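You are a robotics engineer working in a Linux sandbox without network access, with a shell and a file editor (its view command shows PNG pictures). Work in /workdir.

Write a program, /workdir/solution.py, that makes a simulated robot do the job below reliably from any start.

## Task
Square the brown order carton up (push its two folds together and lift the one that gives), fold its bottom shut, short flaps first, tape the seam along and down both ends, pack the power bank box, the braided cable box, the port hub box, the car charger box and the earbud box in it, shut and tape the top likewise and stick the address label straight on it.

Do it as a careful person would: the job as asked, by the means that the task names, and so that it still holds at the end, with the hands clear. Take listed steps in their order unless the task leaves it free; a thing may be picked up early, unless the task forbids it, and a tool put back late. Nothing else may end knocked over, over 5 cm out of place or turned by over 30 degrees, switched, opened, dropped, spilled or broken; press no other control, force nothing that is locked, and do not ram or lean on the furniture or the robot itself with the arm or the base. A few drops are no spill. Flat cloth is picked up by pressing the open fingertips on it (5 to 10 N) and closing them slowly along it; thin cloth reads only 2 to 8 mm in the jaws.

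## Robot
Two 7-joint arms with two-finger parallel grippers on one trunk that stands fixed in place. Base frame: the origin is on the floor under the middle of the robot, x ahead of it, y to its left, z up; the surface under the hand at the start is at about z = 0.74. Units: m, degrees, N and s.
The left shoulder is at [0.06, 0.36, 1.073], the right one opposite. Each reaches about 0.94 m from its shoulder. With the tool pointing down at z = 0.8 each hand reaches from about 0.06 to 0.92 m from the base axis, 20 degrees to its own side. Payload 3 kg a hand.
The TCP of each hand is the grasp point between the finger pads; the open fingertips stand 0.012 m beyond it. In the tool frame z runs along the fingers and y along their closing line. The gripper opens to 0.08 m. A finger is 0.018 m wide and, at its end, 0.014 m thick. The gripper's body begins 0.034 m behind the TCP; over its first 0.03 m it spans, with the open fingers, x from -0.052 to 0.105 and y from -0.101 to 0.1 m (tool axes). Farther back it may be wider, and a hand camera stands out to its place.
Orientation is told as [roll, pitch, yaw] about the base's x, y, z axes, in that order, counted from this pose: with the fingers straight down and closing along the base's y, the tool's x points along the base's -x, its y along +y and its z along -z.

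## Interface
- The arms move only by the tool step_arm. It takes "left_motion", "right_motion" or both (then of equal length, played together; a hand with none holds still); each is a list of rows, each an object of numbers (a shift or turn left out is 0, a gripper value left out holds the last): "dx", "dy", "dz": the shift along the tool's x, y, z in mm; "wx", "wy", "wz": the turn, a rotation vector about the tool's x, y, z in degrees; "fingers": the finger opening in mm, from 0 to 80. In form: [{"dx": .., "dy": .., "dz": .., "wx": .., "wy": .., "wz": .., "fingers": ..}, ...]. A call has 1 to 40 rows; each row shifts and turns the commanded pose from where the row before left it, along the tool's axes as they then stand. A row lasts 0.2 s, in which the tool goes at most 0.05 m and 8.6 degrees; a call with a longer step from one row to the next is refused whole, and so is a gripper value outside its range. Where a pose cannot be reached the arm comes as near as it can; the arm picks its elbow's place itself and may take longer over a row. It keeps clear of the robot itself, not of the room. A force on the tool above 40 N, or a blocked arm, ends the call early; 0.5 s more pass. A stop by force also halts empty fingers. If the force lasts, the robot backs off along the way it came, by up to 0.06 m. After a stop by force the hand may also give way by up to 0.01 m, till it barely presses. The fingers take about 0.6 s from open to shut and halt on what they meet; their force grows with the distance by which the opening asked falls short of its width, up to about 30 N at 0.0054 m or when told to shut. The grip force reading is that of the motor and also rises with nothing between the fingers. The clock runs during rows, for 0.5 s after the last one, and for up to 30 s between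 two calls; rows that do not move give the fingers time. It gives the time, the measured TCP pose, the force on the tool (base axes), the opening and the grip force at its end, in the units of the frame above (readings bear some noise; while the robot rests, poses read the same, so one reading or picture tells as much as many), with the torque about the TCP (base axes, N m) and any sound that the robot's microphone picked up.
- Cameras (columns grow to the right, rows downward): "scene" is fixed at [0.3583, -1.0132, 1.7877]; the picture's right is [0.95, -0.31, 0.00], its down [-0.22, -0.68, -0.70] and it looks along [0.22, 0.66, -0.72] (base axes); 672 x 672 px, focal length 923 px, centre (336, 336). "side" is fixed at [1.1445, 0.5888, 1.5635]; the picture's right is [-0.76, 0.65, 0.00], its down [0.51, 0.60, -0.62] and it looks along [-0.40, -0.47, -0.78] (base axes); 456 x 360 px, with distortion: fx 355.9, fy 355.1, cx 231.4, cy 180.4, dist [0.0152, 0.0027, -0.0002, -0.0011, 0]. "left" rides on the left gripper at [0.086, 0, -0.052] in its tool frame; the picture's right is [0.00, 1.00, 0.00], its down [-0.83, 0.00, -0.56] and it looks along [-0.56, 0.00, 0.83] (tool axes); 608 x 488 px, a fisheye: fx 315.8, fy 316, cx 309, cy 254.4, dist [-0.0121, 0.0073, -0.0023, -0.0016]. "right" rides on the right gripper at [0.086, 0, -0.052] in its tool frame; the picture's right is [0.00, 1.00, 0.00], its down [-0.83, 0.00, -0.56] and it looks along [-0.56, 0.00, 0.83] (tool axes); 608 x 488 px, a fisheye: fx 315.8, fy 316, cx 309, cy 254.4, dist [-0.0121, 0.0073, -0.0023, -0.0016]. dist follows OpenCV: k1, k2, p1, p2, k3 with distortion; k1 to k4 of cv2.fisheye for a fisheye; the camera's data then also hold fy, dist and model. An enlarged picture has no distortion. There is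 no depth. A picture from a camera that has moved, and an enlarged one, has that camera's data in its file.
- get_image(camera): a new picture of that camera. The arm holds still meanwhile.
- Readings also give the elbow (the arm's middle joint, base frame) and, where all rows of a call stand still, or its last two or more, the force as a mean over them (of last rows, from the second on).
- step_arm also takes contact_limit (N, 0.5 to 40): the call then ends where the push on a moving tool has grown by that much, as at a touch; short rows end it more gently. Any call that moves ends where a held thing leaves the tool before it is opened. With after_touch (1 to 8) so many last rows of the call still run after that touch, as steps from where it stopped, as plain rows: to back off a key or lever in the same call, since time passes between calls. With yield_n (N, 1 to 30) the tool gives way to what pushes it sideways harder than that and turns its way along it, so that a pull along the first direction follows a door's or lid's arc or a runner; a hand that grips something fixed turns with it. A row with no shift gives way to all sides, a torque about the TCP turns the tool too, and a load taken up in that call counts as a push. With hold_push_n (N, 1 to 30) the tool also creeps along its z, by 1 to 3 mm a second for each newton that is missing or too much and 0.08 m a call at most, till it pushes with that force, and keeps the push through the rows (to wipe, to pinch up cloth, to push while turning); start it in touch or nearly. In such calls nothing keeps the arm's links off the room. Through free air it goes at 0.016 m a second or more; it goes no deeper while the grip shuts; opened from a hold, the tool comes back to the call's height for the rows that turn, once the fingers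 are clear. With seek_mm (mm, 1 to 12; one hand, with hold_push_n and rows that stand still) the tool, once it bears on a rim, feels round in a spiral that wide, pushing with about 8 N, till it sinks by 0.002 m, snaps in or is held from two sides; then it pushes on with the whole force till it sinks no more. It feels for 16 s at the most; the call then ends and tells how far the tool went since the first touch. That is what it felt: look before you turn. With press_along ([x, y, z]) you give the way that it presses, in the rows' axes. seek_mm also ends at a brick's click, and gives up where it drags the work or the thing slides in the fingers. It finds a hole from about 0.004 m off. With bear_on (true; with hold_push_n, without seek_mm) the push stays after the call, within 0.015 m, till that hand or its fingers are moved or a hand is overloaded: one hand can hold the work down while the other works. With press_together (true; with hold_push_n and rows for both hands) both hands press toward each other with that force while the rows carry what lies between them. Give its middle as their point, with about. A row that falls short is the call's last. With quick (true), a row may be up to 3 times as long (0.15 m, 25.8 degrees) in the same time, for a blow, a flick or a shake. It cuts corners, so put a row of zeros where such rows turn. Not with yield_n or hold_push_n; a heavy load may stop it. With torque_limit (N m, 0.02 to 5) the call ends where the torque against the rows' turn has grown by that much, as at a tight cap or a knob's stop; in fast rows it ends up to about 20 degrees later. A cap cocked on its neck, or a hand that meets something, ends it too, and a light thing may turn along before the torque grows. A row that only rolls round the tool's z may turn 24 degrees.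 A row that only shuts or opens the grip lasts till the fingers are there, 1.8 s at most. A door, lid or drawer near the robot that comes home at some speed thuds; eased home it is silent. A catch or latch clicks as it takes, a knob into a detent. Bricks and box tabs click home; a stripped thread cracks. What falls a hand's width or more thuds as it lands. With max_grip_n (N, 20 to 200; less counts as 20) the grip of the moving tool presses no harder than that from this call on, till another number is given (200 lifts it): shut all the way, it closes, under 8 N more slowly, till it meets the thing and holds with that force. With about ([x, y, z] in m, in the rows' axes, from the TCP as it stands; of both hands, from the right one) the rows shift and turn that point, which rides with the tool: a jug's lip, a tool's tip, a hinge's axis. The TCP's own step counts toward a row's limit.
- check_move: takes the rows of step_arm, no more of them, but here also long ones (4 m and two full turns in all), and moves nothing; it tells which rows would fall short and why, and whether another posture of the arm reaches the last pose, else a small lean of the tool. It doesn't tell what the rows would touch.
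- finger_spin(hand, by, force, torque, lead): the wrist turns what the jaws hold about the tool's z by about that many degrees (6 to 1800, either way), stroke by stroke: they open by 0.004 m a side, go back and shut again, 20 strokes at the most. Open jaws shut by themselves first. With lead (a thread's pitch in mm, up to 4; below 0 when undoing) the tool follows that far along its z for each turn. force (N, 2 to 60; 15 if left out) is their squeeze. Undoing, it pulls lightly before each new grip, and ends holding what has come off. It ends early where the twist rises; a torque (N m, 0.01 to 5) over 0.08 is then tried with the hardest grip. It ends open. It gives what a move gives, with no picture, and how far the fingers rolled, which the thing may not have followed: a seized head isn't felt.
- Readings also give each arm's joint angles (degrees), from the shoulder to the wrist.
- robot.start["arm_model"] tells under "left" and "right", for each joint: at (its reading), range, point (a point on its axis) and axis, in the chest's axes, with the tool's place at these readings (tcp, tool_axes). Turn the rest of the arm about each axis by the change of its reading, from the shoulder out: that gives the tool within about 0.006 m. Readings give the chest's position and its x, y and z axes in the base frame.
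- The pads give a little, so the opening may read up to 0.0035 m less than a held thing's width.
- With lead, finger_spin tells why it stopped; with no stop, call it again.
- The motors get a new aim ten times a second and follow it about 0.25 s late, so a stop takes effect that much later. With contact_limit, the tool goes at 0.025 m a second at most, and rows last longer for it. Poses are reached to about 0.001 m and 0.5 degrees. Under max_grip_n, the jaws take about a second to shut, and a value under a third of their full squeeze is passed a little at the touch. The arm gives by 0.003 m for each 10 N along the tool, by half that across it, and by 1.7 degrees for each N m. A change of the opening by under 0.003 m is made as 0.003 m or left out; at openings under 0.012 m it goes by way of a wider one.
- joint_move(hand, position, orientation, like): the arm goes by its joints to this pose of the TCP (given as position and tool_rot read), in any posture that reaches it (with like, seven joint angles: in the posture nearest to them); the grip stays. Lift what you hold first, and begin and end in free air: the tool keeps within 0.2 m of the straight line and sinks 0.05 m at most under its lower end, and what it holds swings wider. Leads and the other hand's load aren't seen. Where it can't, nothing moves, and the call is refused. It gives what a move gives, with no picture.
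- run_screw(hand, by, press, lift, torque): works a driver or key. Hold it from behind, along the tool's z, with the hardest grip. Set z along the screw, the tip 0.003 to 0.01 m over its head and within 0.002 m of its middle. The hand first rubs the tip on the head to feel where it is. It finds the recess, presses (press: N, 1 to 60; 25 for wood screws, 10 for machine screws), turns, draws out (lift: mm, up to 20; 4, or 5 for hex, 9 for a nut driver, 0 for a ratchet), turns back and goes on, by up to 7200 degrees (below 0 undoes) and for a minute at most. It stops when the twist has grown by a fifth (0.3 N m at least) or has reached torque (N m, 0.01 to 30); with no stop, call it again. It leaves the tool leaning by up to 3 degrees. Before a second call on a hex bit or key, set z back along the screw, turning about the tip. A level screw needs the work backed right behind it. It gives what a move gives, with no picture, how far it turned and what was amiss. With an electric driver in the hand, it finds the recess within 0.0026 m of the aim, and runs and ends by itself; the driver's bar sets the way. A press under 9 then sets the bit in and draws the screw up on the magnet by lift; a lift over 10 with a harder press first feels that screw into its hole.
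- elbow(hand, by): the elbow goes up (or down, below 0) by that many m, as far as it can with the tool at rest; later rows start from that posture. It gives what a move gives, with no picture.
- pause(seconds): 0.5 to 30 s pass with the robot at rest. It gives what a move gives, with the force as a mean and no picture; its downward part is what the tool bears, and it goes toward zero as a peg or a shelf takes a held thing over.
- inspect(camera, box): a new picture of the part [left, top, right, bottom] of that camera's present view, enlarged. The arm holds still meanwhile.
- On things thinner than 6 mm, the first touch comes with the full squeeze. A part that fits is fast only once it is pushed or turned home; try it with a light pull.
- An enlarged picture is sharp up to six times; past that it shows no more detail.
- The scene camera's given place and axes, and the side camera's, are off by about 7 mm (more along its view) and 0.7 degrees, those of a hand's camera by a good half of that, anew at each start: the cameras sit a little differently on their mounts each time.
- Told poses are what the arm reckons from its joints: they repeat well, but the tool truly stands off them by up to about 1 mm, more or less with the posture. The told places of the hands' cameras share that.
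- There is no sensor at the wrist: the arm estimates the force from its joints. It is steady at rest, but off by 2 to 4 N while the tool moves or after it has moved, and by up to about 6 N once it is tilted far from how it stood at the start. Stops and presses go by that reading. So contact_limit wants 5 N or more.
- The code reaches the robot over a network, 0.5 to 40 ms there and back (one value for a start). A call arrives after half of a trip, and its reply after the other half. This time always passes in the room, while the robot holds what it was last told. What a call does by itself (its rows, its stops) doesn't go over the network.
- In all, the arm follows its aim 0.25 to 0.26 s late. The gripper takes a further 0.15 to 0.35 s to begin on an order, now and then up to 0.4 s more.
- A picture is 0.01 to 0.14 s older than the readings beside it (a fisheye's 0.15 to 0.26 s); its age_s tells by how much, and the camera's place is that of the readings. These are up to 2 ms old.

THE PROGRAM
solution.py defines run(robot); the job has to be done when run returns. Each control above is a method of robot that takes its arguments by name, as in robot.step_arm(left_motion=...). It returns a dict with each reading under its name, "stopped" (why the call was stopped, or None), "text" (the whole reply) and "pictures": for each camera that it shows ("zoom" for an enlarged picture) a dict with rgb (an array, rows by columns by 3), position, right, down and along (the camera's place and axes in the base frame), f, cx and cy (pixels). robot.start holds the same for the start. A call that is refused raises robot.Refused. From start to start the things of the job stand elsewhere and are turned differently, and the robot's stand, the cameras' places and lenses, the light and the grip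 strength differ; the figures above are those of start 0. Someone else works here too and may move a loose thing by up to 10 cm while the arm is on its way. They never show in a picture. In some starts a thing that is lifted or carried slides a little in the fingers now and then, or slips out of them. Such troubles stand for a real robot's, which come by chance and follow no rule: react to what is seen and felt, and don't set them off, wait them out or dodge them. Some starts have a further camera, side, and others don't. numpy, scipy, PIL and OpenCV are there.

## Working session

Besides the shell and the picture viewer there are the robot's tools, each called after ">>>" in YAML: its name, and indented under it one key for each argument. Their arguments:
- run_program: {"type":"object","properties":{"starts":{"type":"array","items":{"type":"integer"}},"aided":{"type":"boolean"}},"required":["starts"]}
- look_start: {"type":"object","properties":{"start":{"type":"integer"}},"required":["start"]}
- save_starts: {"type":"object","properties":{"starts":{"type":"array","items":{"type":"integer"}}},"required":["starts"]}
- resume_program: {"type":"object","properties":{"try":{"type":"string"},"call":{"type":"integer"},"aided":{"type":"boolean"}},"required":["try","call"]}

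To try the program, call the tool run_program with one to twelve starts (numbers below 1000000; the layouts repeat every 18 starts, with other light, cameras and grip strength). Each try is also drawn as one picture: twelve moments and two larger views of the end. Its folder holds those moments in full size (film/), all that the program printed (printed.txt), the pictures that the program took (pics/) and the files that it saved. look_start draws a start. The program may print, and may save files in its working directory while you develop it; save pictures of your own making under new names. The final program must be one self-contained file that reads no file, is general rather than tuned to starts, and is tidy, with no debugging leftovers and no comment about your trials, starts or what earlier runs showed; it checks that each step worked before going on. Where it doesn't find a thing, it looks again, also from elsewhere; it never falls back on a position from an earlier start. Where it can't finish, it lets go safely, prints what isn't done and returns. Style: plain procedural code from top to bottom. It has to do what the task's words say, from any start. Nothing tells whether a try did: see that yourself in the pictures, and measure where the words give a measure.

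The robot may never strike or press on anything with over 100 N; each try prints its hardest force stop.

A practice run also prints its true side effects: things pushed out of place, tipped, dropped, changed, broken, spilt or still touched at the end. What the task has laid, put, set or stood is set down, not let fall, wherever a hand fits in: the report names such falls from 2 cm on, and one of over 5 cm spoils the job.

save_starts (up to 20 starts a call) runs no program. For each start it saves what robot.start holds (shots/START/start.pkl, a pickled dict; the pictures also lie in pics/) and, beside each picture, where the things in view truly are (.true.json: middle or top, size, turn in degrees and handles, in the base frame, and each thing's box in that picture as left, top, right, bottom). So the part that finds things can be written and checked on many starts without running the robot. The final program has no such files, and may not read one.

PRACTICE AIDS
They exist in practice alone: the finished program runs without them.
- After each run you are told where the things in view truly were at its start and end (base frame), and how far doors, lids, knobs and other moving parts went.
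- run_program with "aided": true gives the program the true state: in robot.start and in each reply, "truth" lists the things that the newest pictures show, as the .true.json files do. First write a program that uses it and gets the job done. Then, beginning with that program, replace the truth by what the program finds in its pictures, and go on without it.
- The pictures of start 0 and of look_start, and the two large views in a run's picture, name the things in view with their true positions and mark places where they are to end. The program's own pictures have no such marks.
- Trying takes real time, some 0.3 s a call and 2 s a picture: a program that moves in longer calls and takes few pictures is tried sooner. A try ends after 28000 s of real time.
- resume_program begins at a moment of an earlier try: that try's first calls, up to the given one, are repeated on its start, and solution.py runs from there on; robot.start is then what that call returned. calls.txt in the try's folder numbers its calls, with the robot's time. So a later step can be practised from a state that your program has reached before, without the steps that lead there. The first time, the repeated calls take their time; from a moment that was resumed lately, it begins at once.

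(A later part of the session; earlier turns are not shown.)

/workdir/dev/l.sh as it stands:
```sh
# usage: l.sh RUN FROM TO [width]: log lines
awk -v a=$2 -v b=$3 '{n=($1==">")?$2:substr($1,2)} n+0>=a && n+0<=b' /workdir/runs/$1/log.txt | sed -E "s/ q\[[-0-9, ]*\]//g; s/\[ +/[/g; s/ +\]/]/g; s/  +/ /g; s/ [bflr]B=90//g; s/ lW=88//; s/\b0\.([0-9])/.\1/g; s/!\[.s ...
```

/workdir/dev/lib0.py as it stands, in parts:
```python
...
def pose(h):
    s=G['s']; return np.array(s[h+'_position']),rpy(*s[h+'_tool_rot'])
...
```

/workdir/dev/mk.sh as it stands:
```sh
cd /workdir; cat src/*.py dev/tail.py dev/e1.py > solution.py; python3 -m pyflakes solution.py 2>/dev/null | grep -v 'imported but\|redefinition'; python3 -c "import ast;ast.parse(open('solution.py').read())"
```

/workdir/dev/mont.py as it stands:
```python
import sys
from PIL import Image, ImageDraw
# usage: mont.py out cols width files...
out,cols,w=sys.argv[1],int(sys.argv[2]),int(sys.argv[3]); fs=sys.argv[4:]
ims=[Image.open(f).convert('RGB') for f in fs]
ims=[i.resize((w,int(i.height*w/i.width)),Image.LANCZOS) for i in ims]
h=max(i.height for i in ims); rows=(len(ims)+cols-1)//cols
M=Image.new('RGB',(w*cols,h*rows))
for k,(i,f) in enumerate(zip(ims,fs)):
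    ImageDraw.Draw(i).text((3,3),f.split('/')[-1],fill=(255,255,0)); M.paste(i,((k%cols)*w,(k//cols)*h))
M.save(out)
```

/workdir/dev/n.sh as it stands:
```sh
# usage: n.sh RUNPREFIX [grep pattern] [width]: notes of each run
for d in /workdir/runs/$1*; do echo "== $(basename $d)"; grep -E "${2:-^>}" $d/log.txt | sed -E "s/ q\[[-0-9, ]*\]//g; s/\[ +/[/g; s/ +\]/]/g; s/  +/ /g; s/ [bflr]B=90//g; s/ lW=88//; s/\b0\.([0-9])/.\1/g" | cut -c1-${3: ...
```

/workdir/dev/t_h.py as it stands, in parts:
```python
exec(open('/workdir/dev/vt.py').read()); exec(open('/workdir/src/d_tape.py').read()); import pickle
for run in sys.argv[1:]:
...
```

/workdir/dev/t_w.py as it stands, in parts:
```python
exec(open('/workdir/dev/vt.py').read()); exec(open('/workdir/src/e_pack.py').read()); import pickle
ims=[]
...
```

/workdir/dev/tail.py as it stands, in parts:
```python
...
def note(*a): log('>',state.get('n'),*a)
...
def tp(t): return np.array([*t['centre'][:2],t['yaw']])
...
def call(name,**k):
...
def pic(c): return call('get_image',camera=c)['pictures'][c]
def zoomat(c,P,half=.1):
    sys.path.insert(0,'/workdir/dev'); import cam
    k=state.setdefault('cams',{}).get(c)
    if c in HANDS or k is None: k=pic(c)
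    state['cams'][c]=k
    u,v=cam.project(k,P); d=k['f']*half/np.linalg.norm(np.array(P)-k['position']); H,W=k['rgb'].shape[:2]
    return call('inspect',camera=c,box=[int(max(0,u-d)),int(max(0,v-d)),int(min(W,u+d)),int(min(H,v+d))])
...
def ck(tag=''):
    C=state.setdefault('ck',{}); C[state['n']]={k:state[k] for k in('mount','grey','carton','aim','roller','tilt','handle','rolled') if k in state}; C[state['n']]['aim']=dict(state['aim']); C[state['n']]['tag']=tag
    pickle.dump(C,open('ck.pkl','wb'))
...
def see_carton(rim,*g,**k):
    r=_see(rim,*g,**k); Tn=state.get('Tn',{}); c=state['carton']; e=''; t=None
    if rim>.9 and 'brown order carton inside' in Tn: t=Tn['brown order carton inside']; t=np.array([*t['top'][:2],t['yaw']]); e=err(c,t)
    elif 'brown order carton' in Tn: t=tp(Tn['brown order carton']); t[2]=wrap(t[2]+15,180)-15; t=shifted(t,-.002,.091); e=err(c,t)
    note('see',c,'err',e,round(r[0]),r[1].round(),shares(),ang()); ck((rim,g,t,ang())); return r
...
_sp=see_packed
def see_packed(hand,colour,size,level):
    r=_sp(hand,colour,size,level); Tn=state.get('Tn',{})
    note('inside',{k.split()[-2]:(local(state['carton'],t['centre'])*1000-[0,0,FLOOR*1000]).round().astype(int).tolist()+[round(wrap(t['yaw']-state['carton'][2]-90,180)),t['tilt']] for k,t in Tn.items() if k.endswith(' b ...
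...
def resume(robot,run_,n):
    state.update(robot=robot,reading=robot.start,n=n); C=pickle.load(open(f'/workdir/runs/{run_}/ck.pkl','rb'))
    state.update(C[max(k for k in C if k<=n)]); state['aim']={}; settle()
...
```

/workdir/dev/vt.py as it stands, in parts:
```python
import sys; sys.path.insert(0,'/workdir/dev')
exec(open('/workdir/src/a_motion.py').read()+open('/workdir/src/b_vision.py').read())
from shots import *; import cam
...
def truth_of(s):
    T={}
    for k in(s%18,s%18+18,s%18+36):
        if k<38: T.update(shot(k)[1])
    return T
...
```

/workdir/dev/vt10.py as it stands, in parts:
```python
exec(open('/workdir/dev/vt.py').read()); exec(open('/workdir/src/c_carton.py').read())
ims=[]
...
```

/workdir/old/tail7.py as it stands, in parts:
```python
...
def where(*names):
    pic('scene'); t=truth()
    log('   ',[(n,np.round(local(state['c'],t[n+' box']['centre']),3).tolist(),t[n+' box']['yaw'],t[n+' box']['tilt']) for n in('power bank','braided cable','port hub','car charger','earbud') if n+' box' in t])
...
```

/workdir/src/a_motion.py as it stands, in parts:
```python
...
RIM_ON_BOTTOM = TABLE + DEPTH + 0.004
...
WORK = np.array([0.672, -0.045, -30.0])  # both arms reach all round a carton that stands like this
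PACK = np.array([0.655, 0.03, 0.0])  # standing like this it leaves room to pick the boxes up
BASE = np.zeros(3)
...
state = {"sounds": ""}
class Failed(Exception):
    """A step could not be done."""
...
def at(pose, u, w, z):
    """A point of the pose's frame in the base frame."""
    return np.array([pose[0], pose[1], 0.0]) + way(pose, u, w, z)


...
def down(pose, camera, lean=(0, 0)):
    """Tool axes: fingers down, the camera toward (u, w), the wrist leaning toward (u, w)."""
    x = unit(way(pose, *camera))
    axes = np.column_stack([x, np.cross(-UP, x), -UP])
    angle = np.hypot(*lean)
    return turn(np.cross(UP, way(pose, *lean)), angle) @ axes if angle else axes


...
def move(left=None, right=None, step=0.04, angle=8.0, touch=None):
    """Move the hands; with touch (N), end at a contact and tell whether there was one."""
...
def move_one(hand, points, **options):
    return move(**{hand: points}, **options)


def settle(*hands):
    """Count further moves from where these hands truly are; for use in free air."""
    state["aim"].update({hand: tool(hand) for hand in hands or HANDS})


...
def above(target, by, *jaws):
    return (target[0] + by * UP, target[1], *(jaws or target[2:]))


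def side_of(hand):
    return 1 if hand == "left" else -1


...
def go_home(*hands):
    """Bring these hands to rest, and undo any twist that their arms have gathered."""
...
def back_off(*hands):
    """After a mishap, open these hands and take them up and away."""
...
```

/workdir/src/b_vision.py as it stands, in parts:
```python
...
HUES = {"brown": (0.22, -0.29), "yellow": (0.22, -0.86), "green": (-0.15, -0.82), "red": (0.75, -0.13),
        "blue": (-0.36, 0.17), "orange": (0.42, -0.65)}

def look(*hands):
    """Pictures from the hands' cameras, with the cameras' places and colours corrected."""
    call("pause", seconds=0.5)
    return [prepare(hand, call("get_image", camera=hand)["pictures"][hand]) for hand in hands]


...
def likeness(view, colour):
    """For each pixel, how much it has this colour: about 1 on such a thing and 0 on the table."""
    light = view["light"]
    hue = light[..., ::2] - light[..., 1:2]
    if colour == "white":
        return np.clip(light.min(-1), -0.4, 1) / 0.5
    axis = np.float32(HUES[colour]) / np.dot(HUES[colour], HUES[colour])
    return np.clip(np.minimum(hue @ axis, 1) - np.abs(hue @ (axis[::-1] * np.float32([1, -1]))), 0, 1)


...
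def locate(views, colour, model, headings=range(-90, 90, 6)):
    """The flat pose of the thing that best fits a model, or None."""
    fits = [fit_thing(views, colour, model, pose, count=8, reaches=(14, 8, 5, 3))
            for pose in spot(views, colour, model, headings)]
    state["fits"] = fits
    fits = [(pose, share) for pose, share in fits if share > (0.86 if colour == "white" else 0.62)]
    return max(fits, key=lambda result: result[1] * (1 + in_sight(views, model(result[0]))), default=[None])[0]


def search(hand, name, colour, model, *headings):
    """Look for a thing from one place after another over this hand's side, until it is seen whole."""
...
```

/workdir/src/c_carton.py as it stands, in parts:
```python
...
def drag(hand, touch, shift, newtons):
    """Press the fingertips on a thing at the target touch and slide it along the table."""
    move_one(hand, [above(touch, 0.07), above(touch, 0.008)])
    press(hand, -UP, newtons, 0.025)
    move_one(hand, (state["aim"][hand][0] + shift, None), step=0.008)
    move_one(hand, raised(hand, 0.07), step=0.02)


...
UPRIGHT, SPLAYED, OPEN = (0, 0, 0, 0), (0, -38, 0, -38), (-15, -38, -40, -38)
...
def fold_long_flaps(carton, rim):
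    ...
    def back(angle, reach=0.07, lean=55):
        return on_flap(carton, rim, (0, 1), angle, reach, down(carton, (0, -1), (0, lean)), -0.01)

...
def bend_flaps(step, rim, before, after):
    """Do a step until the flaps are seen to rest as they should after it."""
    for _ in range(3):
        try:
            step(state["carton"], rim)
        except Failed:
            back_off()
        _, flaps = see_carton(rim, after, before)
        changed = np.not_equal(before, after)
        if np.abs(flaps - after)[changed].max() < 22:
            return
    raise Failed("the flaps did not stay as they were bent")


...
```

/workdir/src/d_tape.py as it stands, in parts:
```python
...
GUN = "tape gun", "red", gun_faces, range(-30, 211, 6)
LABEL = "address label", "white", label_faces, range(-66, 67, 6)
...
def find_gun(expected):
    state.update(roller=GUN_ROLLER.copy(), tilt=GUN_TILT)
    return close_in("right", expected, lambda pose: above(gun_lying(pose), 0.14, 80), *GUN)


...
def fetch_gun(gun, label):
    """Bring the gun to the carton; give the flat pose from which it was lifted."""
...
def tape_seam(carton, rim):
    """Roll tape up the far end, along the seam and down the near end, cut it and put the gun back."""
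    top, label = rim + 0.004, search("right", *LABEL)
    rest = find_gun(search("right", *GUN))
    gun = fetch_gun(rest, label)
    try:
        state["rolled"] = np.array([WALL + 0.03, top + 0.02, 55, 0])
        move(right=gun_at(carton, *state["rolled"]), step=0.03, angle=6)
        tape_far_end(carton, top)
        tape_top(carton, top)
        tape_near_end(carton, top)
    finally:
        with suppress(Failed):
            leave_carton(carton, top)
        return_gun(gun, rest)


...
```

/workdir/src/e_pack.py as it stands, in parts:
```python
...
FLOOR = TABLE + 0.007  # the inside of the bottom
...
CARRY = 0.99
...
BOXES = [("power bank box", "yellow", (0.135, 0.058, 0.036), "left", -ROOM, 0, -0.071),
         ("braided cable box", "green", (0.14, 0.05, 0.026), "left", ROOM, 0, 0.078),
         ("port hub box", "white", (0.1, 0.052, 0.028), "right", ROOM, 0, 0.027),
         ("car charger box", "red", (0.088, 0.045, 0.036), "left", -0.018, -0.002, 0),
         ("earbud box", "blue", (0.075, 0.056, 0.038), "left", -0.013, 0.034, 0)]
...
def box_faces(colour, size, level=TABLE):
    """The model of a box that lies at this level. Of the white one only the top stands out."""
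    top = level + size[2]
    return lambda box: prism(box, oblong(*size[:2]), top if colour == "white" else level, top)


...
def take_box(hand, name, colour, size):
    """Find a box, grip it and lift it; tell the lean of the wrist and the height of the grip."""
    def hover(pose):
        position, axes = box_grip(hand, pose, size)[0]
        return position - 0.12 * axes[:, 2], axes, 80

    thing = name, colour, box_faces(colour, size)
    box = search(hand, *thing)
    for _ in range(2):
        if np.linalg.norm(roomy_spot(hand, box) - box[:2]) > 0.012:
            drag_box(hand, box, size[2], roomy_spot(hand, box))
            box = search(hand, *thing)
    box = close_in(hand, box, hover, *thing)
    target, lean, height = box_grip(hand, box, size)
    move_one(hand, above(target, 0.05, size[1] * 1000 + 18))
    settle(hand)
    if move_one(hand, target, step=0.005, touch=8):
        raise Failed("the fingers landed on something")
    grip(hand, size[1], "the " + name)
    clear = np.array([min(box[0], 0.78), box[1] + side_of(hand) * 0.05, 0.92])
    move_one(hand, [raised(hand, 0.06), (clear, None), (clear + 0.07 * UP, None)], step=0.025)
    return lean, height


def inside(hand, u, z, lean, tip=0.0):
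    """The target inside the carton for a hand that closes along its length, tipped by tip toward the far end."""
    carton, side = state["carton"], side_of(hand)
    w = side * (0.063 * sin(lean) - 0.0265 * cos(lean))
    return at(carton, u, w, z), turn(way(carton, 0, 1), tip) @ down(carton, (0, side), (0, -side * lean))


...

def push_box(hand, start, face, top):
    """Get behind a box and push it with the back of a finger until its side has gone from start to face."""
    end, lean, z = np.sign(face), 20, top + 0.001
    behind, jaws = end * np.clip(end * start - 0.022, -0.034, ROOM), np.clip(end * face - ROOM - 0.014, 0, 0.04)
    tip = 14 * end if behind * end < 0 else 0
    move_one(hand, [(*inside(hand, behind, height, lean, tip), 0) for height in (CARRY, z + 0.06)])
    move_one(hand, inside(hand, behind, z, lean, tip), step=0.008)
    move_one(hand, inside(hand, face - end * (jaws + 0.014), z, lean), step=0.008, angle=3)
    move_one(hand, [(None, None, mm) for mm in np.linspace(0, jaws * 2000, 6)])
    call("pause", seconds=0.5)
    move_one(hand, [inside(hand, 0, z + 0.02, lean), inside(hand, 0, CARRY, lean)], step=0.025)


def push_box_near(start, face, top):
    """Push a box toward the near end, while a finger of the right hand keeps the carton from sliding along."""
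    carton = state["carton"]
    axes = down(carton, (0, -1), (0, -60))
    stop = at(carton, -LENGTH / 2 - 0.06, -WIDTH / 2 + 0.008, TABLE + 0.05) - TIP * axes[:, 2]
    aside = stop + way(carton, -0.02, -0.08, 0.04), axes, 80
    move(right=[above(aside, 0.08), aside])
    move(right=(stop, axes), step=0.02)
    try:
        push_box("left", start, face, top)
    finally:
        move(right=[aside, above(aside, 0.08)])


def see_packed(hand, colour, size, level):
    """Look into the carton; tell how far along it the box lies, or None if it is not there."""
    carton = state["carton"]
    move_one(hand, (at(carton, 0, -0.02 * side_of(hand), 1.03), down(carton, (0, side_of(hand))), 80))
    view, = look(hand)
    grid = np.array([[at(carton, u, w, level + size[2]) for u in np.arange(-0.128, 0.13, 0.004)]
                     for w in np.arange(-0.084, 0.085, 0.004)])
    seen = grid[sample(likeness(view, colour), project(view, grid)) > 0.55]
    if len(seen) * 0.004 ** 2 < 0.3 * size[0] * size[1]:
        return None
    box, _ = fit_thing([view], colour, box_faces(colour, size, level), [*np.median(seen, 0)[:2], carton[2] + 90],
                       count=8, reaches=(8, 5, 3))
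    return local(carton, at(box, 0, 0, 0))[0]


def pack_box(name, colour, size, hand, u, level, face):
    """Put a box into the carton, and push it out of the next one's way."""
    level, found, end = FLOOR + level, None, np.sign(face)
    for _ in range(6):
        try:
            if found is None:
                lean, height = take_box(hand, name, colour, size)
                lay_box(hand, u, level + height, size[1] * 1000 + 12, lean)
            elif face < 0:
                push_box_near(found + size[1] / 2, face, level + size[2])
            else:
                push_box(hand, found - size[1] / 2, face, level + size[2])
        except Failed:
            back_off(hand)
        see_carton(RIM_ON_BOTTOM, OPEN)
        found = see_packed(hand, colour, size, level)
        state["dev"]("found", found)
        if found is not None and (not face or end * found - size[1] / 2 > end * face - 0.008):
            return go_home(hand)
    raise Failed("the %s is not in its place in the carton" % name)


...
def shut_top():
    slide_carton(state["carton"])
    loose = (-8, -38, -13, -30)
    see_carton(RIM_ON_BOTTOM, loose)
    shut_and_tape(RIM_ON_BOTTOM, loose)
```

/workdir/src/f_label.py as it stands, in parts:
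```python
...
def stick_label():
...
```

```bash
cd /workdir; cat > /tmp/p.py <<'E'
import re
def sub(f,a,b,n=1):
    s=open('/workdir/src/'+f).read(); assert s.count(a)>=1,(f,a); assert n==0 or s.count(a)==n,(f,a,s.count(a)); open('/workdir/src/'+f,'w').write(s.replace(a,b))
E
cat > /tmp/e.py <<'E'
exec(open('/tmp/p.py').read())
sub('a_motion.py','PACK = np.array([0.655, 0.03, 0.0])','PACK = np.array([0.64, 0.025, 0.0])')
sub('b_vision.py','''        "blue": (-0.36, 0.17), "orange": (0.42, -0.65)}''','''        "blue": (-0.36, 0.17)}''')
sub('b_vision.py','''    axis = np.float32(HUES''','''    if colour == "pale":  # white in the shade of the carton
        return np.clip(1 - np.linalg.norm(hue, axis=-1) / 0.36, 0, 1)
    axis = np.float32(HUES''')
sub('b_vision.py','''    return max(fits, key=lambda result: result[1] * (1''','''    if colour == "white" and model is not label_faces:  # the label on its feeder looks much like the white box
        fits = [(pose, share) for pose, share in fits if np.linalg.norm(pose[:2] - state["label"][:2]) > 0.06]
    return max(fits, key=lambda result: result[1] * (1''')
sub('d_tape.py','''    top, label = rim + 0.004, search("right", *LABEL)
    rest = find_gun(search("right", *GUN))
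    gun = fetch_gun(rest, label)''','''    state["label"] = search("right", *LABEL)
    top, rest = rim + 0.004, find_gun(search("right", *GUN))
    gun = fetch_gun(rest, state["label"])''')
sub('c_carton.py','''    move_one(hand, [above(touch, 0.07), above(touch, 0.008)])
''','''    move_one(hand, above(touch, 0.07))
    settle(hand)
    if move_one(hand, above(touch, 0.008), step=0.005, touch=8):
        raise Failed("the fingers landed on something")
''')
sub('c_carton.py','''down(carton, (0, -1), (0, lean)), -0.01)''','''down(carton, (0, -1), (0, lean)), -0.045)''')
sub('c_carton.py','''        _, flaps = see_carton(rim, after, before)
        changed = np.not_equal(before, after)
''','''        changed = np.not_equal(before, after)
        partly = [np.where(np.arange(4) == k, before, after) for k in np.flatnonzero(changed)]
        _, flaps = see_carton(rim, after, before, *partly)
''')
sub('e_pack.py','''top if colour == "white" else level, top)''','''level if colour in HUES else top, top)''')
sub('e_pack.py','''            box = search(hand, *thing)
    box = close_in''','''            see_carton(RIM_ON_BOTTOM, OPEN)
            box = search(hand, *thing)
    box = close_in''')
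sub('e_pack.py','''def push_box(hand, start, face, top):''','''def push_box(start, face, top):''')
sub('e_pack.py','''    move_one(hand, [(*inside(hand, behind, height, lean, tip), 0) for height in (CARRY, z + 0.06)])
    move_one(hand, inside(hand, behind, z, lean, tip), step=0.008)
    move_one(hand, inside(hand, face - end * (jaws + 0.014), z, lean), step=0.008, angle=3)
    move_one(hand, [(None, None, mm) for mm in np.linspace(0, jaws * 2000, 6)])
    call("pause", seconds=0.5)
    move_one(hand, [inside(hand, 0, z + 0.02, lean), inside(hand, 0, CARRY, lean)], step=0.025)''',
'''    move(left=[(*inside("left", behind, height, lean, tip), 0) for height in (CARRY, z + 0.06)])
    move(left=inside("left", behind, z, lean, tip), step=0.008)
    move(left=inside("left", face - end * (jaws + 0.014), z, lean), step=0.008, angle=3)
    move(left=[(None, None, mm) for mm in np.linspace(0, jaws * 2000, 6)])
    call("pause", seconds=0.5)
    move(left=[inside("left", 0, z + 0.02, lean), inside("left", 0, CARRY, lean)], step=0.025)''')
sub('e_pack.py','push_box("left", start, face, top)','push_box(start, face, top)')
sub('e_pack.py','push_box(hand, found','push_box(found')
sub('e_pack.py','''def see_packed(hand, colour, size, level):''','''def see_packed(colour, size, level):''')
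sub('e_pack.py','''    carton = state["carton"]
    move_one(hand, (at(carton, 0, -0.02 * side_of(hand), 1.03), down(carton, (0, side_of(hand))), 80))
    view, = look(hand)''','''    carton, colour = state["carton"], colour if colour in HUES else "pale"
    move(left=(at(carton, 0, -0.02, 1.03), down(carton, (0, 1)), 80))
    view, = look("left")''')
sub('e_pack.py','''            back_off(hand)
        see_carton(RIM_ON_BOTTOM, OPEN)
        found = see_packed(hand, colour''','''            back_off()
        see_carton(RIM_ON_BOTTOM, OPEN)
        found = see_packed(colour''')
sub('e_pack.py','return go_home(hand)','return go_home("left")')
E
python3 /tmp/e.py; sed -i "s/def see_packed(hand,colour,size,level):/def see_packed(colour,size,level):/; s/r=_sp(hand,colour,size,level)/r=_sp(colour,size,level)/; s/for k in('mount','grey','carton',/for k in('label','mount','grey','carton',/" dev/tail.py
cat > dev/e1.py <<'E'
def main(robot):
    resume(robot,'087_start2',364); state['label']=tp(robot.start['truth'] and {'centre':[.87,-.42],'yaw':0})
    go_home()
    note(see_packed('white',(.1,.052,.028),FLOOR)); go_home()
    for b in BOXES[3:]: pack_box(*b)
    shut_top(); stick_label(); pic('scene')
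E
sh dev/mk.sh; grep -n '^364\|^ *364' runs/087_start2/calls.txt | cut -c1-100; sed -n '362,366p' runs/087_start2/calls.txt | cut -c1-100
```

```text
364:364 681.1 s get_image
362 681.1 s pause
363 681.1 s get_image
364 681.1 s get_image
365 683.9 s step_arm
366 684.9 s pause
```

>>> resume_program:
  try: "087_start2"
  call: 364
  aided: true

```text
start 2: the program ran to its end; ended at 1091 s after 208 calls; force stops 1, the hardest at 49 N; side effects: none; picture: runs/088_start2/film.png
truly, at the start (base frame, m): brown order carton middle [0.707, 0.053, 0.742], turned -83.0 degrees; power bank box middle [0.861, 0.281, 0.758], turned 3.0 degrees; brown order carton inside top [0.663, 0.047, 0.833], turned -83.0 degrees; braided cable box middle [0.85, 0.413, 0.753], turned -32.0 degrees; port hub box middle [0.905, -0.258, 0.754], turned 9.0 degrees; car charger box middle [0.661, 0.368, 0.758], turned -11.0 degrees; earbud box middle [0.63, 0.263, 0.759], turned 26.0 degrees; address label middle [0.899, -0.394, 0.815], turned -120.0 degrees; red tape gun middle [0.627, -0.424, 0.769], turned 90.0 degrees
truly, at the end (base frame, m): brown order carton middle [0.647, -0.095, 0.792], turned 147.0 degrees; power bank box middle [0.606, 0.03, 0.765], turned 58.0 degrees; brown order carton inside top [0.696, -0.018, 0.748], turned 147.0 degrees; braided cable box middle [0.775, -0.084, 0.76], turned 58.0 degrees; port hub box middle [0.732, -0.056, 0.761], turned -122.0 degrees; car charger box middle [0.673, -0.017, 0.761], turned 59.0 degrees; earbud box middle [0.692, 0.01, 0.798], turned 63.0 degrees; address label middle [0.899, -0.394, 0.815], turned -120.0 degrees; brown order carton front top flap middle [0.672, -0.057, 0.843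], turned to 90.1 degrees (shut 90.0, open 0.0); brown order carton right top flap middle [0.622, 0.031, 0.839], turned to 89.9 degrees (shut 90.0, open 0.0); red tape gun middle [0.627, -0.417, 0.769], turned 92.0 degrees; brown order carton left top flap middle [0.766, -0.064, 0.839], turned to 89.9 degrees (shut 90.0, open 0.0); brown order carton back top flap middle [0.716, 0.024, 0.843], turned to 90.1 degrees (shut 90.0, open 0.0); brown order carton right wall middle [0.583, 0.055, 0.792], turned to 88.0 degrees (shut 90.0, open 0.0); brown order carton back wall middle [0.741, 0.063, 0.792], turned to 92.0 degrees (shut 90.0, open 0.0)
truly, parts that move: brown order carton right bottom flap turns from 90 (shut) to 0 (open) degrees: -0 at the start, -0.7 to 97.2 on the way, 89.7 at the end; brown order carton back bottom flap turns from 90 (shut) to 0 (open) degrees: 0 at the start, -72.2 to 90.3 on the way, 90 at the end; brown order carton right wall turns from 90 (shut) to 0 (open) degrees: 2 at the start, 2 to 132.1 on the way, 88 at the end; brown order carton back wall turns from 90 (shut) to 0 (open) degrees: 178 at the start, 47.9 to 178 on the way, 92 at the end; brown order carton left wall turns from 90 (shut) to 0 (open) degrees: 2 at the start, 2 to 132.1 on the way, 88 at the end; brown order carton left bottom flap turns from 90 (shut) to 0 (open) degrees: 0 at the start, 0 to 103.8 on the way, 89.7 at the end; brown order carton left top flap turns from 90 (shut) to 0 (open) degrees: 0 at the start, -30.2 to 96.3 on the way, 89.9 at the end; brown order carton front bottom flap turns from 90 (shut) to 0 (open) degrees: 0 at the start, -70.5 to 90.3 on the way, 90 at the end
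```

```bash
cd /workdir; sh dev/n.sh 088 '^>|!' 210 | cut -c1-210; cat runs/088_start2/printed.txt | tail -5
```

```text
== 088_start2
> 368 inside {'bank': [-99, -8, 18, 0, 0], 'cable': [104, -13, 13, 0, 0], 'hub': [54, -13, 14, 0, 0]}
> 368 .050334493896937164
> 372 charger [.66 .365 -9.443] err [-1. -2.5 1.6] [.98]
> 375 charger [.66 .367 -10.565] err [-.8 -.8 .4] [1.0]
#382 lay_box:1233 t718 L(3,-2,-0)w43.6 [.651 .022 .769] fT=-29 !['row 9 (left hand): changed by as much as was asked']
> 382 gap -.001
> 389 see [.668 .035 4.097] err [-.2 -.6 .1] 92 [-14. -36. -42. -41.] [.94] bT=-38 fT=-29 lT=-14 rT=-40
> 392 inside {'bank': [-99, -8, 18, 0, 0], 'cable': [104, -12, 13, 1, 0], 'hub': [54, -13, 14, 0, 0], 'charger': [-17, -11, 14, 1, 0]}
> 392 found -.0182
> 396 earbud [.63 .26 26.036] err [.4 -3.3 0.] [.94]
> 399 earbud [.63 .261 26.392] err [-.3 -1.6 .4] [.96]
#406 lay_box:1233 t759 L(0,-0,0)w54.4 [.658 .024 .807] bT=-69 !['row 8 (left hand): changed by as much as was asked']
> 406 gap -.0008
> 413 see [.675 .003 -1.6] err [-.6 .3 .4] 92 [-13. -70. -42. -37.] [.95] bT=-69 fT=-30 lT=-14 rT=-40
> 416 inside {'bank': [-100, -7, 18, 1, 0], 'cable': [104, -13, 13, 1, 0], 'hub': [53, -13, 14, 1, 0], 'charger': [-18, -11, 14, 1, 0], 'earbud': [-17, 22, 51, 6, 0]}
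> 416 found -.0172
> 429 see [.671 -.045 -30.932] err [-.8 -.2 .1] 92 [-7. -71. -14. -31.] [.92] bT=-68 fT=-30 lT=-6 rT=-13
> 439 see [.672 -.044 -30.393] err [.1 .7 .6] 92 [66. -70. 60. -34.] [.87, .77, .86, .76, .87] bT=-68 fT=-30 lT=57 rT=59
> 454 see [.66 -.075 -29.749] err [-0. -.4 -.7] 93 [90. 25. 86. 53.] [.91, .84, .9, .91, .91, .75] bT=25 fT=53 lT=89 rT=88
#456 fold_long_fl:805 t879 L(-1,1,4)w79.6 [.692 -.077 .881] R(-2,1,-0)w0.0 [.573 -.25 .894] bT=48 fT=52 lT=89 rT=89 !['row 9 (left hand): passed its limit at 49 N ']
> 456 FAILED a move fell short (stopped in row 9 (left hand): the force on the tool passed its limit at 49 N (the readings are from after the s
> 468 see [.673 -.051 -30.111] err [-.9 .5 -.1] 93 [75. 25. 70. 42.] [.73, .65, .73, .91, .72, .46] bT=25 fT=42 lT=89 rT=88
> 482 see [.692 -.016 -32.976] err [-1.2 .2 0.] 93 [90. 38. 78. 47.] [.9, .55, .7, .8, .73, .55] bT=38 fT=53 lT=89 rT=89
> 495 label [.9 -.395 -29.436] err [.8 -1.1 .6] [1.0, .56, .44, .28]
> 498 gun [.644 -.465 90.594] err [-.6 -1.5 -.4] [.89, .52, .42, .67]
> 501 gun [.645 -.464 91.598] err [-.4 -.1 .6] [1.0, .54, .48, .55]
> 504 gun [.645 -.464 91.465] err [-0. .4 .5] [.9, .54, .53, .5]
> 509 handle [1.468 -.202] [.81, .81] 43 ([.628, -.42, .769], 0)
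> 514 handle [2.028 -.128] [.81, .81] 43 ([.719, -.29, 1.127], 79)
> 514 slid .0006 .0739
#517 roll:1004 t991 L(-2,2,19)w79.6 R(5,-2,-5)w23.0 [.914 -.174 .922] bT=90 fT=90 rT=90 !['heard: rip']
#518 roll:1004 t994 L(-2,2,20)w79.6 R(8,-4,-5)w24.1 [.914 -.174 .945] bT=90 fT=90 rT=90 !['heard: snap, rip']
#519 roll:1004 t997 L(-2,2,20)w79.6 R(-1,2,-5)w22.0 [.912 -.171 .985] bT=90 fT=90 rT=90 !['heard: rip, rip']
#534 roll:1004 t1015 L(-1,1,19)w79.6 R(0,0,8)w22.0 [.79 -.091 1.032] bT=90 fT=90 rT=90 !['heard: rip']
#542 roll:1004 t1030 L(-5,2,20)w79.6 R(0,-0,3)w22.0 [.562 .057 1.037] bT=90 fT=90 lT=90 rT=90 !['heard: rip, rip, rip, rip, rip']
#545 press:189 t1041 L(-5,2,19)w79.6 R(-4,3,-3)w22.0 [.418 .15 .892] bT=90 fT=90 lT=90 rT=90 !['heard: rip']
#548 roll:1004 t1046 L(1,-2,18)w79.6 R(-10,7,-1)w22.0 [.421 .15 .855] bT=90 fT=90 lT=90 rT=90 !['heard: rip, rip']
#553 roll:1004 t1052 L(0,-1,18)w79.6 R(-6,6,-5)w22.0 [.476 .113 .939] bT=90 fT=90 lT=90 rT=90 !['heard: snap, rip']
#555 roll:1004 t1056 L(0,-1,19)w79.6 R(-3,2,-5)w22.0 [.446 .133 1.06] bT=90 fT=90 lT=90 rT=90 !['heard: snap']
> 566 gun [.645 -.46 92.132] err [-.4 .6 .1] [.9, .56, .53, .49]
> 571 see [.694 -.018 -32.658] err [-.5 -0. .3] 92 [87. 53. 90. 51.] [.9, .9] bT=90 fT=90 lT=90 rT=90
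> 571 FAILED the tape does not hold the flaps down
```

View /workdir/runs/088_start2/film.png

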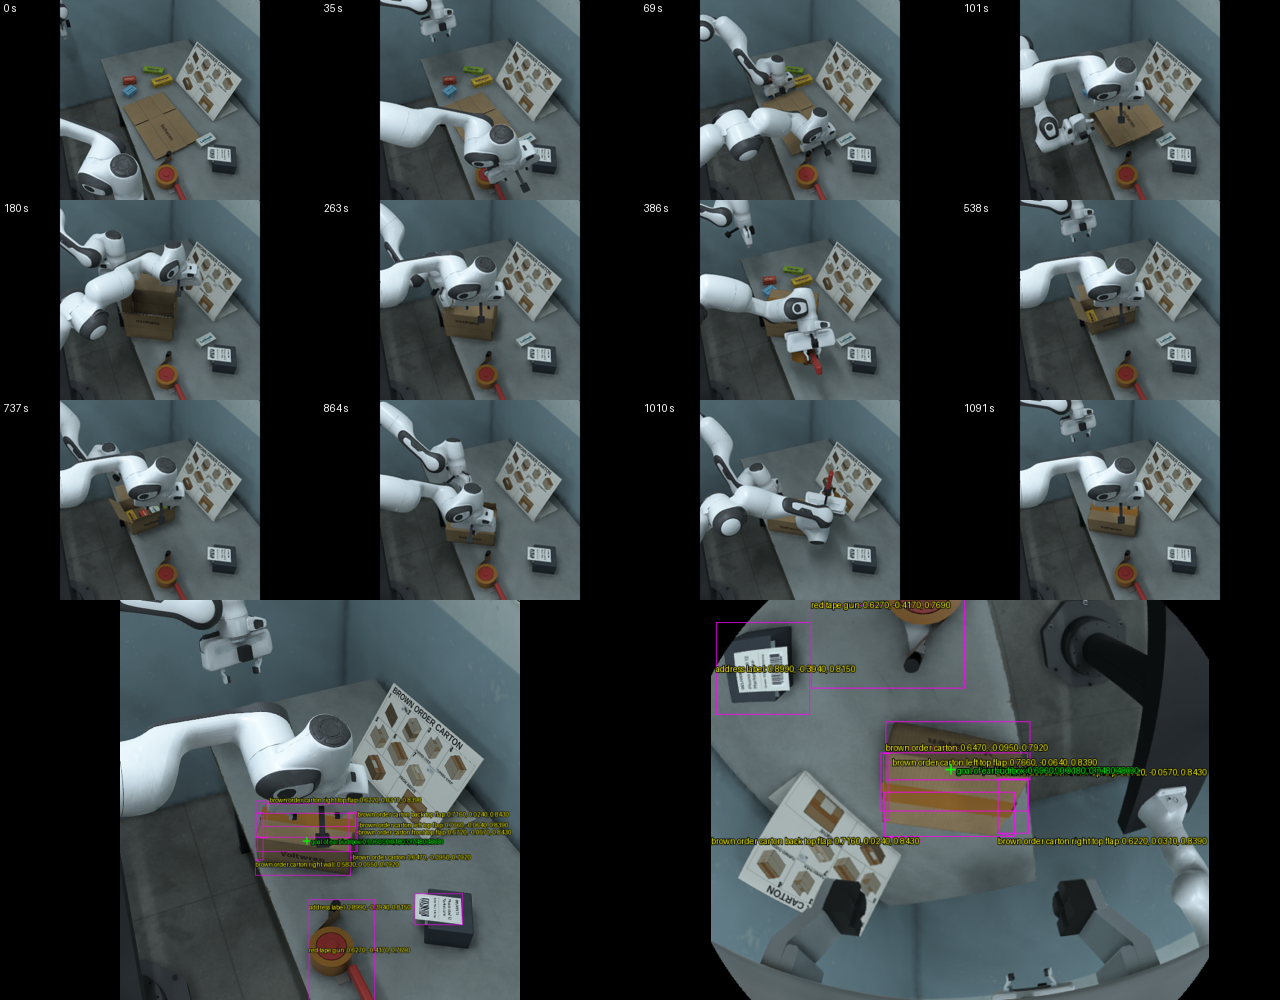

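```bash
cd /workdir; ls runs/088_start2/pics/*.png | tail -4; python3 - <<'E'
exec(open('/workdir/dev/vt.py').read())
for s in range(12):
    T=truth_of(s); print(s,*[f"{n.split()[-2][:4]}({T[n]['centre'][0]:.2f},{T[n]['centre'][1]:.3f},{T[n]['yaw']:.0f})" for n in T if n.endswith(' box')])
E
python3 dev/mont.py /tmp/m.png 3 640 $(ls runs/088_start2/pics/*.png | tail -3); grep -c snap runs/087*/log.txt; grep snap runs/087*/log.txt | sed -E 's/ q\[[^]]*\]//' | cut -c1-190
```

```text
runs/088_start2/pics/620_right.png
runs/088_start2/pics/624_left.png
runs/088_start2/pics/625_right.png
runs/088_start2/pics/626_scene.png
0 bank(0.85,0.296,-2) cabl(0.84,0.410,-23) hub(0.83,-0.249,-11) char(0.64,0.381,-18) earb(0.65,0.289,13)
1 bank(0.84,0.275,-4) cabl(0.86,0.403,12) hub(0.88,-0.191,2) char(0.60,0.369,-12) earb(0.69,0.288,-1)
2 bank(0.86,0.281,3) cabl(0.85,0.413,-32) hub(0.91,-0.258,9) char(0.66,0.368,-11) earb(0.63,0.263,26)
3 bank(0.82,0.278,-3) cabl(0.88,0.401,11) hub(0.78,-0.251,-1) char(0.68,0.394,-25) earb(0.65,0.268,9)
4 bank(0.82,0.289,-7) cabl(0.85,0.417,11) hub(0.81,-0.274,-25) char(0.68,0.409,27) earb(0.69,0.284,-3)
5 bank(0.81,0.293,0) cabl(0.83,0.404,1) hub(0.92,-0.282,7) char(0.68,0.381,-25) earb(0.66,0.284,-2)
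6 bank(0.86,0.284,-10) cabl(0.84,0.399,21) hub(0.92,-0.217,22) char(0.67,0.350,-7) earb(0.64,0.266,8)
7 bank(0.82,0.277,-7) cabl(0.85,0.396,-12) hub(0.80,-0.305,9) char(0.66,0.408,-2) earb(0.69,0.272,-2)
8 bank(0.83,0.283,12) cabl(0.85,0.412,-3) hub(0.81,-0.290,-18) char(0.67,0.396,6) earb(0.65,0.287,-28)
9 bank(0.85,0.272,-6) cabl(0.84,0.417,19) hub(0.90,-0.252,18) char(0.62,0.392,-16) earb(0.66,0.294,16)
10 bank(0.83,0.278,3) cabl(0.86,0.368,5) hub(0.88,-0.160,-7) char(0.69,0.390,9) earb(0.69,0.273,-19)
11 bank(0.82,0.285,1) cabl(0.83,0.372,-1) hub(0.81,-0.280,1) char(0.68,0.372,-2) earb(0.69,0.285,2)
runs/087_start0/log.txt:1
runs/087_start10/log.txt:1
runs/087_start2/log.txt:1
runs/087_start3/log.txt:0
runs/087_start0/log.txt:#199 roll:996 t386 L(5,-3,15)w79.7 R(-5,2,-4)w22.4 [0.46  0.079 1.032] bB=90 bT=2 fB=90 lB=90 lW=88 rB=90 !['heard: snap']
runs/087_start10/log.txt:#184 roll:996 t358 L(-0,-2,21)w79.9 R(-4,3,-2)w23.1 [0.46  0.075 1.035] bB=90 bT=1 fB=90 lB=90 lW=89 rB=90 !['heard: snap']
runs/087_start2/log.txt:#190 roll:996 t365 L(5,-1,16)w79.6 R(-7,5,-4)w22.0 [0.461 0.071 1.035] bB=90 bT=2 fB=90 lB=90 lW=88 rB=90 !['heard: snap']
```

View /tmp/m.png

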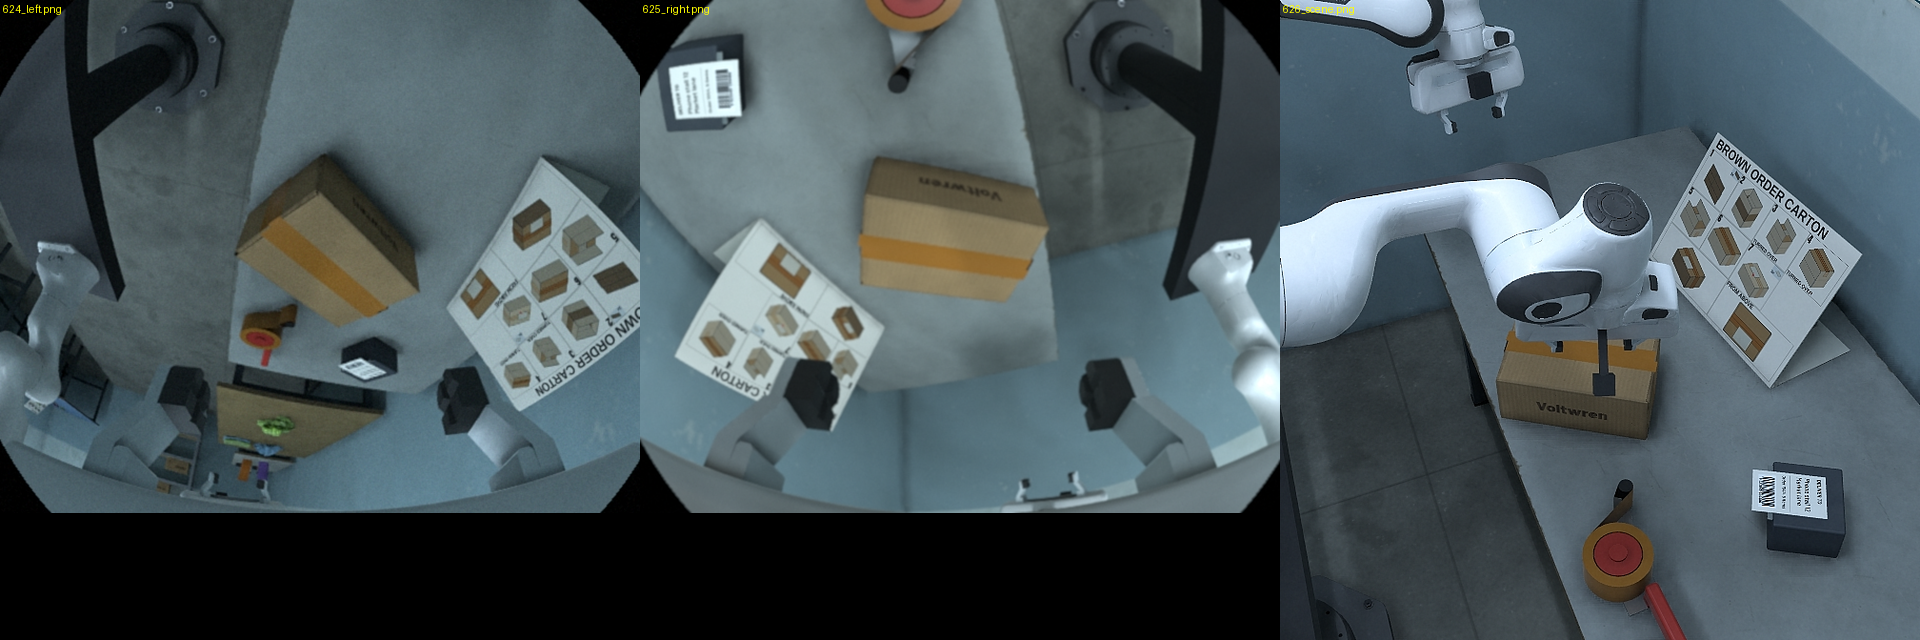

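```bash
cd /workdir; sh dev/l.sh 088_start2 514 558 140 | sed 's/ [bflr]T=90//g' | grep -v 'press' ; sh dev/l.sh 087_start2 153 160 140;  sh dev/l.sh 087_start2 180 194 140
```

```text
> 514 handle [2.028 -.128] [.81, .81] 43 ([.719, -.29, 1.127], 79)
> 514 slid .0006 .0739
#515 tape_seam:1075 t987 L(-1,3,20)w79.6 R(-1,1,-4)w22.0 [.904 -.165 1.031]
#516 roll:1004 t989 L(-2,2,20)w79.6 R(-1,1,-4)w22.0 [.925 -.178 .919]
#517 roll:1004 t991 L(-2,2,19)w79.6 R(5,-2,-5)w23.0 [.914 -.174 .922] !['heard: rip']
#518 roll:1004 t994 L(-2,2,20)w79.6 R(8,-4,-5)w24.1 [.914 -.174 .945] !['heard: snap, rip']
#519 roll:1004 t997 L(-2,2,20)w79.6 R(-1,2,-5)w22.0 [.912 -.171 .985] !['heard: rip, rip']
#520 roll:1004 t999 L(-2,2,19)w79.6 R(-1,1,-3)w22.0 [.911 -.17 .985]
#521 roll:1004 t1004 L(-1,2,19)w79.6 R(-1,0,-4)w22.0 [.837 -.123 1.054]
#534 roll:1004 t1015 L(-1,1,19)w79.6 R(0,0,8)w22.0 [.79 -.091 1.032] !['heard: rip']
#535 tape_top:1031 t1018 L(1,-0,1)w79.9 [.711 .069 .863] R(-1,3,7)w22.0
#542 roll:1004 t1030 L(-5,2,20)w79.6 R(0,-0,3)w22.0 [.562 .057 1.037] !['heard: rip, rip, rip, rip, rip']
#543 roll:1004 t1038 L(-5,2,20)w79.6 R(-0,1,-4)w22.0 [.43 .142 .926]
#544 roll:1004 t1040 L(-5,1,19)w79.6 R(-2,2,-3)w22.0 [.418 .149 .892]
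#548 roll:1004 t1046 L(1,-2,18)w79.6 R(-10,7,-1)w22.0 [.421 .15 .855] !['heard: rip, rip']
#549 roll:1004 t1049 L(-0,-1,18)w79.6 R(-2,0,-5)w22.0 [.462 .123 .931]
#553 roll:1004 t1052 L(0,-1,18)w79.6 R(-6,6,-5)w22.0 [.476 .113 .939] !['heard: snap, rip']
#554 roll:1004 t1054 L(0,-1,18)w79.6 R(-1,2,-4)w22.0 [.439 .136 .922]
#555 roll:1004 t1056 L(0,-1,19)w79.6 R(-3,2,-5)w22.0 [.446 .133 1.06] !['heard: snap']
#556 leave_carton:1064 t1060 L(2,-1,-1)w79.9 [.548 .359 1.1] R(-2,2,-5)w22.0
#557 roll:1004 t1065 R(-3,2,-3)w22.0 [.8 -.095 1.17]
#558 put_gun_down:955 t1073 R(-2,2,-1)w22.0 [.622 -.439 1.019]
> 153 handle [2.067 -.76] [.8, .8] 44 ([.719, -.289, 1.127], 78)
> 153 slid .0004 -.1788
#154 tape_seam:1067 t300 L(-1,-0,17)w79.6 R(-3,1,-5)w22.0 [.887 -.186 1.118]
#155 roll:996 t301 L(-1,0,18)w79.6 R(-2,2,-3)w22.0 [.907 -.199 1.005]
#156 roll:996 t303 L(-3,1,18)w79.6 R(7,-4,-3)w22.7 [.897 -.195 1.009]
#157 roll:996 t305 L(-5,2,19)w79.6 R(7,-2,-6)w23.4 [.897 -.196 1.033] !['heard: rip']
#158 roll:996 t309 L(-1,0,18)w79.6 R(-1,3,-3)w22.0 [.894 -.191 1.072] !['heard: rip, rip']
#159 roll:996 t311 L(-1,1,18)w79.6 R(-0,1,-3)w22.0 [.895 -.192 1.072]
#160 roll:996 t316 L(-0,-0,17)w79.6 R(-0,1,-3)w22.0 [.818 -.145 1.14]
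#180 press:189 t351 L(0,1,16)w79.9 R(-9,6,-4)w22.0 [.391 .115 .98] bT=1
#181 press:189 t352 L(2,-0,16)w79.9 R(-9,7,-3)w22.0 [.392 .114 .98] bT=2
#182 press:189 t352 L(2,-1,16)w79.9 R(-10,7,-4)w22.0 [.392 .114 .98] bT=2
#183 press:189 t353 L(4,-2,15)w79.9 R(-12,6,-3)w22.0 [.393 .114 .98] bT=2
#184 roll:996 t356 L(6,-3,15)w79.2 R(-11,6,-2)w22.0 [.395 .112 .942] bT=2 !['heard: rip, rip']
#185 roll:996 t360 L(4,-1,16)w79.6 R(-1,1,-6)w22.0 [.435 .088 1.02] bT=2
#186 press:189 t361 L(4,-1,16)w79.6 R(-2,2,-6)w22.0 [.437 .087 1.019] bT=2
#187 press:189 t362 L(4,-1,16)w79.6 R(-4,3,-6)w22.0 [.438 .086 1.02] bT=2
#188 roll:996 t363 L(4,-1,16)w79.6 R(-4,4,-5)w22.0 [.448 .078 1.026] bT=2
#189 roll:996 t364 L(4,-1,16)w79.6 R(-6,4,-5)w22.0 [.455 .075 1.031] bT=2
#190 roll:996 t365 L(5,-1,16)w79.6 R(-7,5,-4)w22.0 [.461 .071 1.035] bT=2 !['heard: snap']
#191 roll:996 t366 L(4,-1,16)w79.6 R(-1,1,-4)w22.0 [.42 .095 1.021] bT=2
#192 roll:996 t368 L(4,-1,16)w79.6 R(-2,2,-5)w22.0 [.416 .097 1.147] bT=2
#193 leave_carton:1056 t373 L(2,1,-2)w79.9 [.55 .36 1.101]
#194 roll:996 t377 R(-2,1,-3)w22.0 [.78 -.121 1.172]
```

```bash
cd /workdir; cat >> dev/tail.py <<'E'
def ends(rim):
    c=state['carton']; go_home()
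    move(left=(at(c,-.2,0,rim+.12),down(c,(-1,0),(0,0)),80)); call('pause',seconds=.5); zoomat('left',at(c,-.13,0,rim-.04),.09); go_home('left')
    move(right=(at(c,.17,0,rim+.1),down(c,(1,0),(-20,0)),80)); call('pause',seconds=.5); zoomat('right',at(c,.13,0,rim-.04),.09); go_home('right')
E
cat > dev/e1.py <<'E'
def main(robot):
    resume(robot,'088_start2',571); ends(RIM_ON_BOTTOM)
    stick_label(); pic('scene'); zoomat('scene',at(state['carton'],0,0,.85),.17)
E
sh dev/mk.sh
```

```text
(no output)
```

>>> resume_program:
  try: "088_start2"
  call: 571
  aided: true

```text
start 2: the program ran to its end; ended at 1196 s after 64 calls; force stops 1, the hardest at 49 N; side effects: none; picture: runs/089_start2/film.png
truly, at the start (base frame, m): brown order carton middle [0.707, 0.053, 0.742], turned -83.0 degrees; power bank box middle [0.861, 0.281, 0.758], turned 3.0 degrees; brown order carton inside top [0.663, 0.047, 0.833], turned -83.0 degrees; braided cable box middle [0.85, 0.413, 0.753], turned -32.0 degrees; port hub box middle [0.905, -0.258, 0.754], turned 9.0 degrees; car charger box middle [0.661, 0.368, 0.758], turned -11.0 degrees; earbud box middle [0.63, 0.263, 0.759], turned 26.0 degrees; address label middle [0.899, -0.394, 0.815], turned -120.0 degrees; red tape gun middle [0.627, -0.424, 0.769], turned 90.0 degrees
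truly, at the end (base frame, m): brown order carton middle [0.647, -0.095, 0.792], turned 147.0 degrees; power bank box middle [0.606, 0.03, 0.765], turned 58.0 degrees; brown order carton inside top [0.696, -0.018, 0.748], turned 147.0 degrees; braided cable box middle [0.775, -0.083, 0.76], turned 58.0 degrees; port hub box middle [0.733, -0.056, 0.761], turned -122.0 degrees; car charger box middle [0.673, -0.017, 0.761], turned 59.0 degrees; earbud box middle [0.692, 0.011, 0.798], turned 63.0 degrees; address label middle [0.72, 0.02, 0.845], turned -122.0 degrees; brown order carton front top flap middle [0.672, -0.056, 0.843], turned to 90.1 degrees (shut 90.0, open 0.0); brown order carton right top flap middle [0.622, 0.032, 0.839], turned to 89.8 degrees (shut 90.0, open 0.0); red tape gun middle [0.627, -0.417, 0.769], turned 92.0 degrees; brown order carton left top flap middle [0.766, -0.064, 0.839], turned to 89.8 degrees (shut 90.0, open 0.0); brown order carton back top flap middle [0.716, 0.025, 0.843], turned to 90.1 degrees (shut 90.0, open 0.0); brown order carton right wall middle [0.583, 0.055, 0.792], turned to 88.0 degrees (shut 90.0, open 0.0); brown order carton back wall middle [0.741, 0.063, 0.792], turned to 92.0 degrees (shut 90.0, open 0.0)
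truly, parts that move: brown order carton back top flap turns from 90 (shut) to 0 (open) degrees: -38.5 at the start, -125.3 to 90.3 on the way, 90.1 at the end; brown order carton front top flap turns from 90 (shut) to 0 (open) degrees: -29.4 at the start, -29.8 to 90.3 on the way, 90.1 at the end; brown order carton back wall turns from 90 (shut) to 0 (open) degrees: 92 at the start, 92 to 92 on the way, 92 at the end; brown order carton right top flap turns from 90 (shut) to 0 (open) degrees: -39.8 at the start, -39.8 to 100 on the way, 89.8 at the end; brown order carton left top flap turns from 90 (shut) to 0 (open) degrees: -14.3 at the start, -14.3 to 96.3 on the way, 89.8 at the end; brown order carton left wall turns from 90 (shut) to 0 (open) degrees: 88 at the start, 88 to 88 on the way, 88 at the end; brown order carton right wall turns from 90 (shut) to 0 (open) degrees: 88 at the start, 88 to 88 on the way, 88 at the end; brown order carton front bottom flap turns from 90 (shut) to 0 (open) degrees: 90 at the start, 90 to 90 on the way, 90 at the end
```

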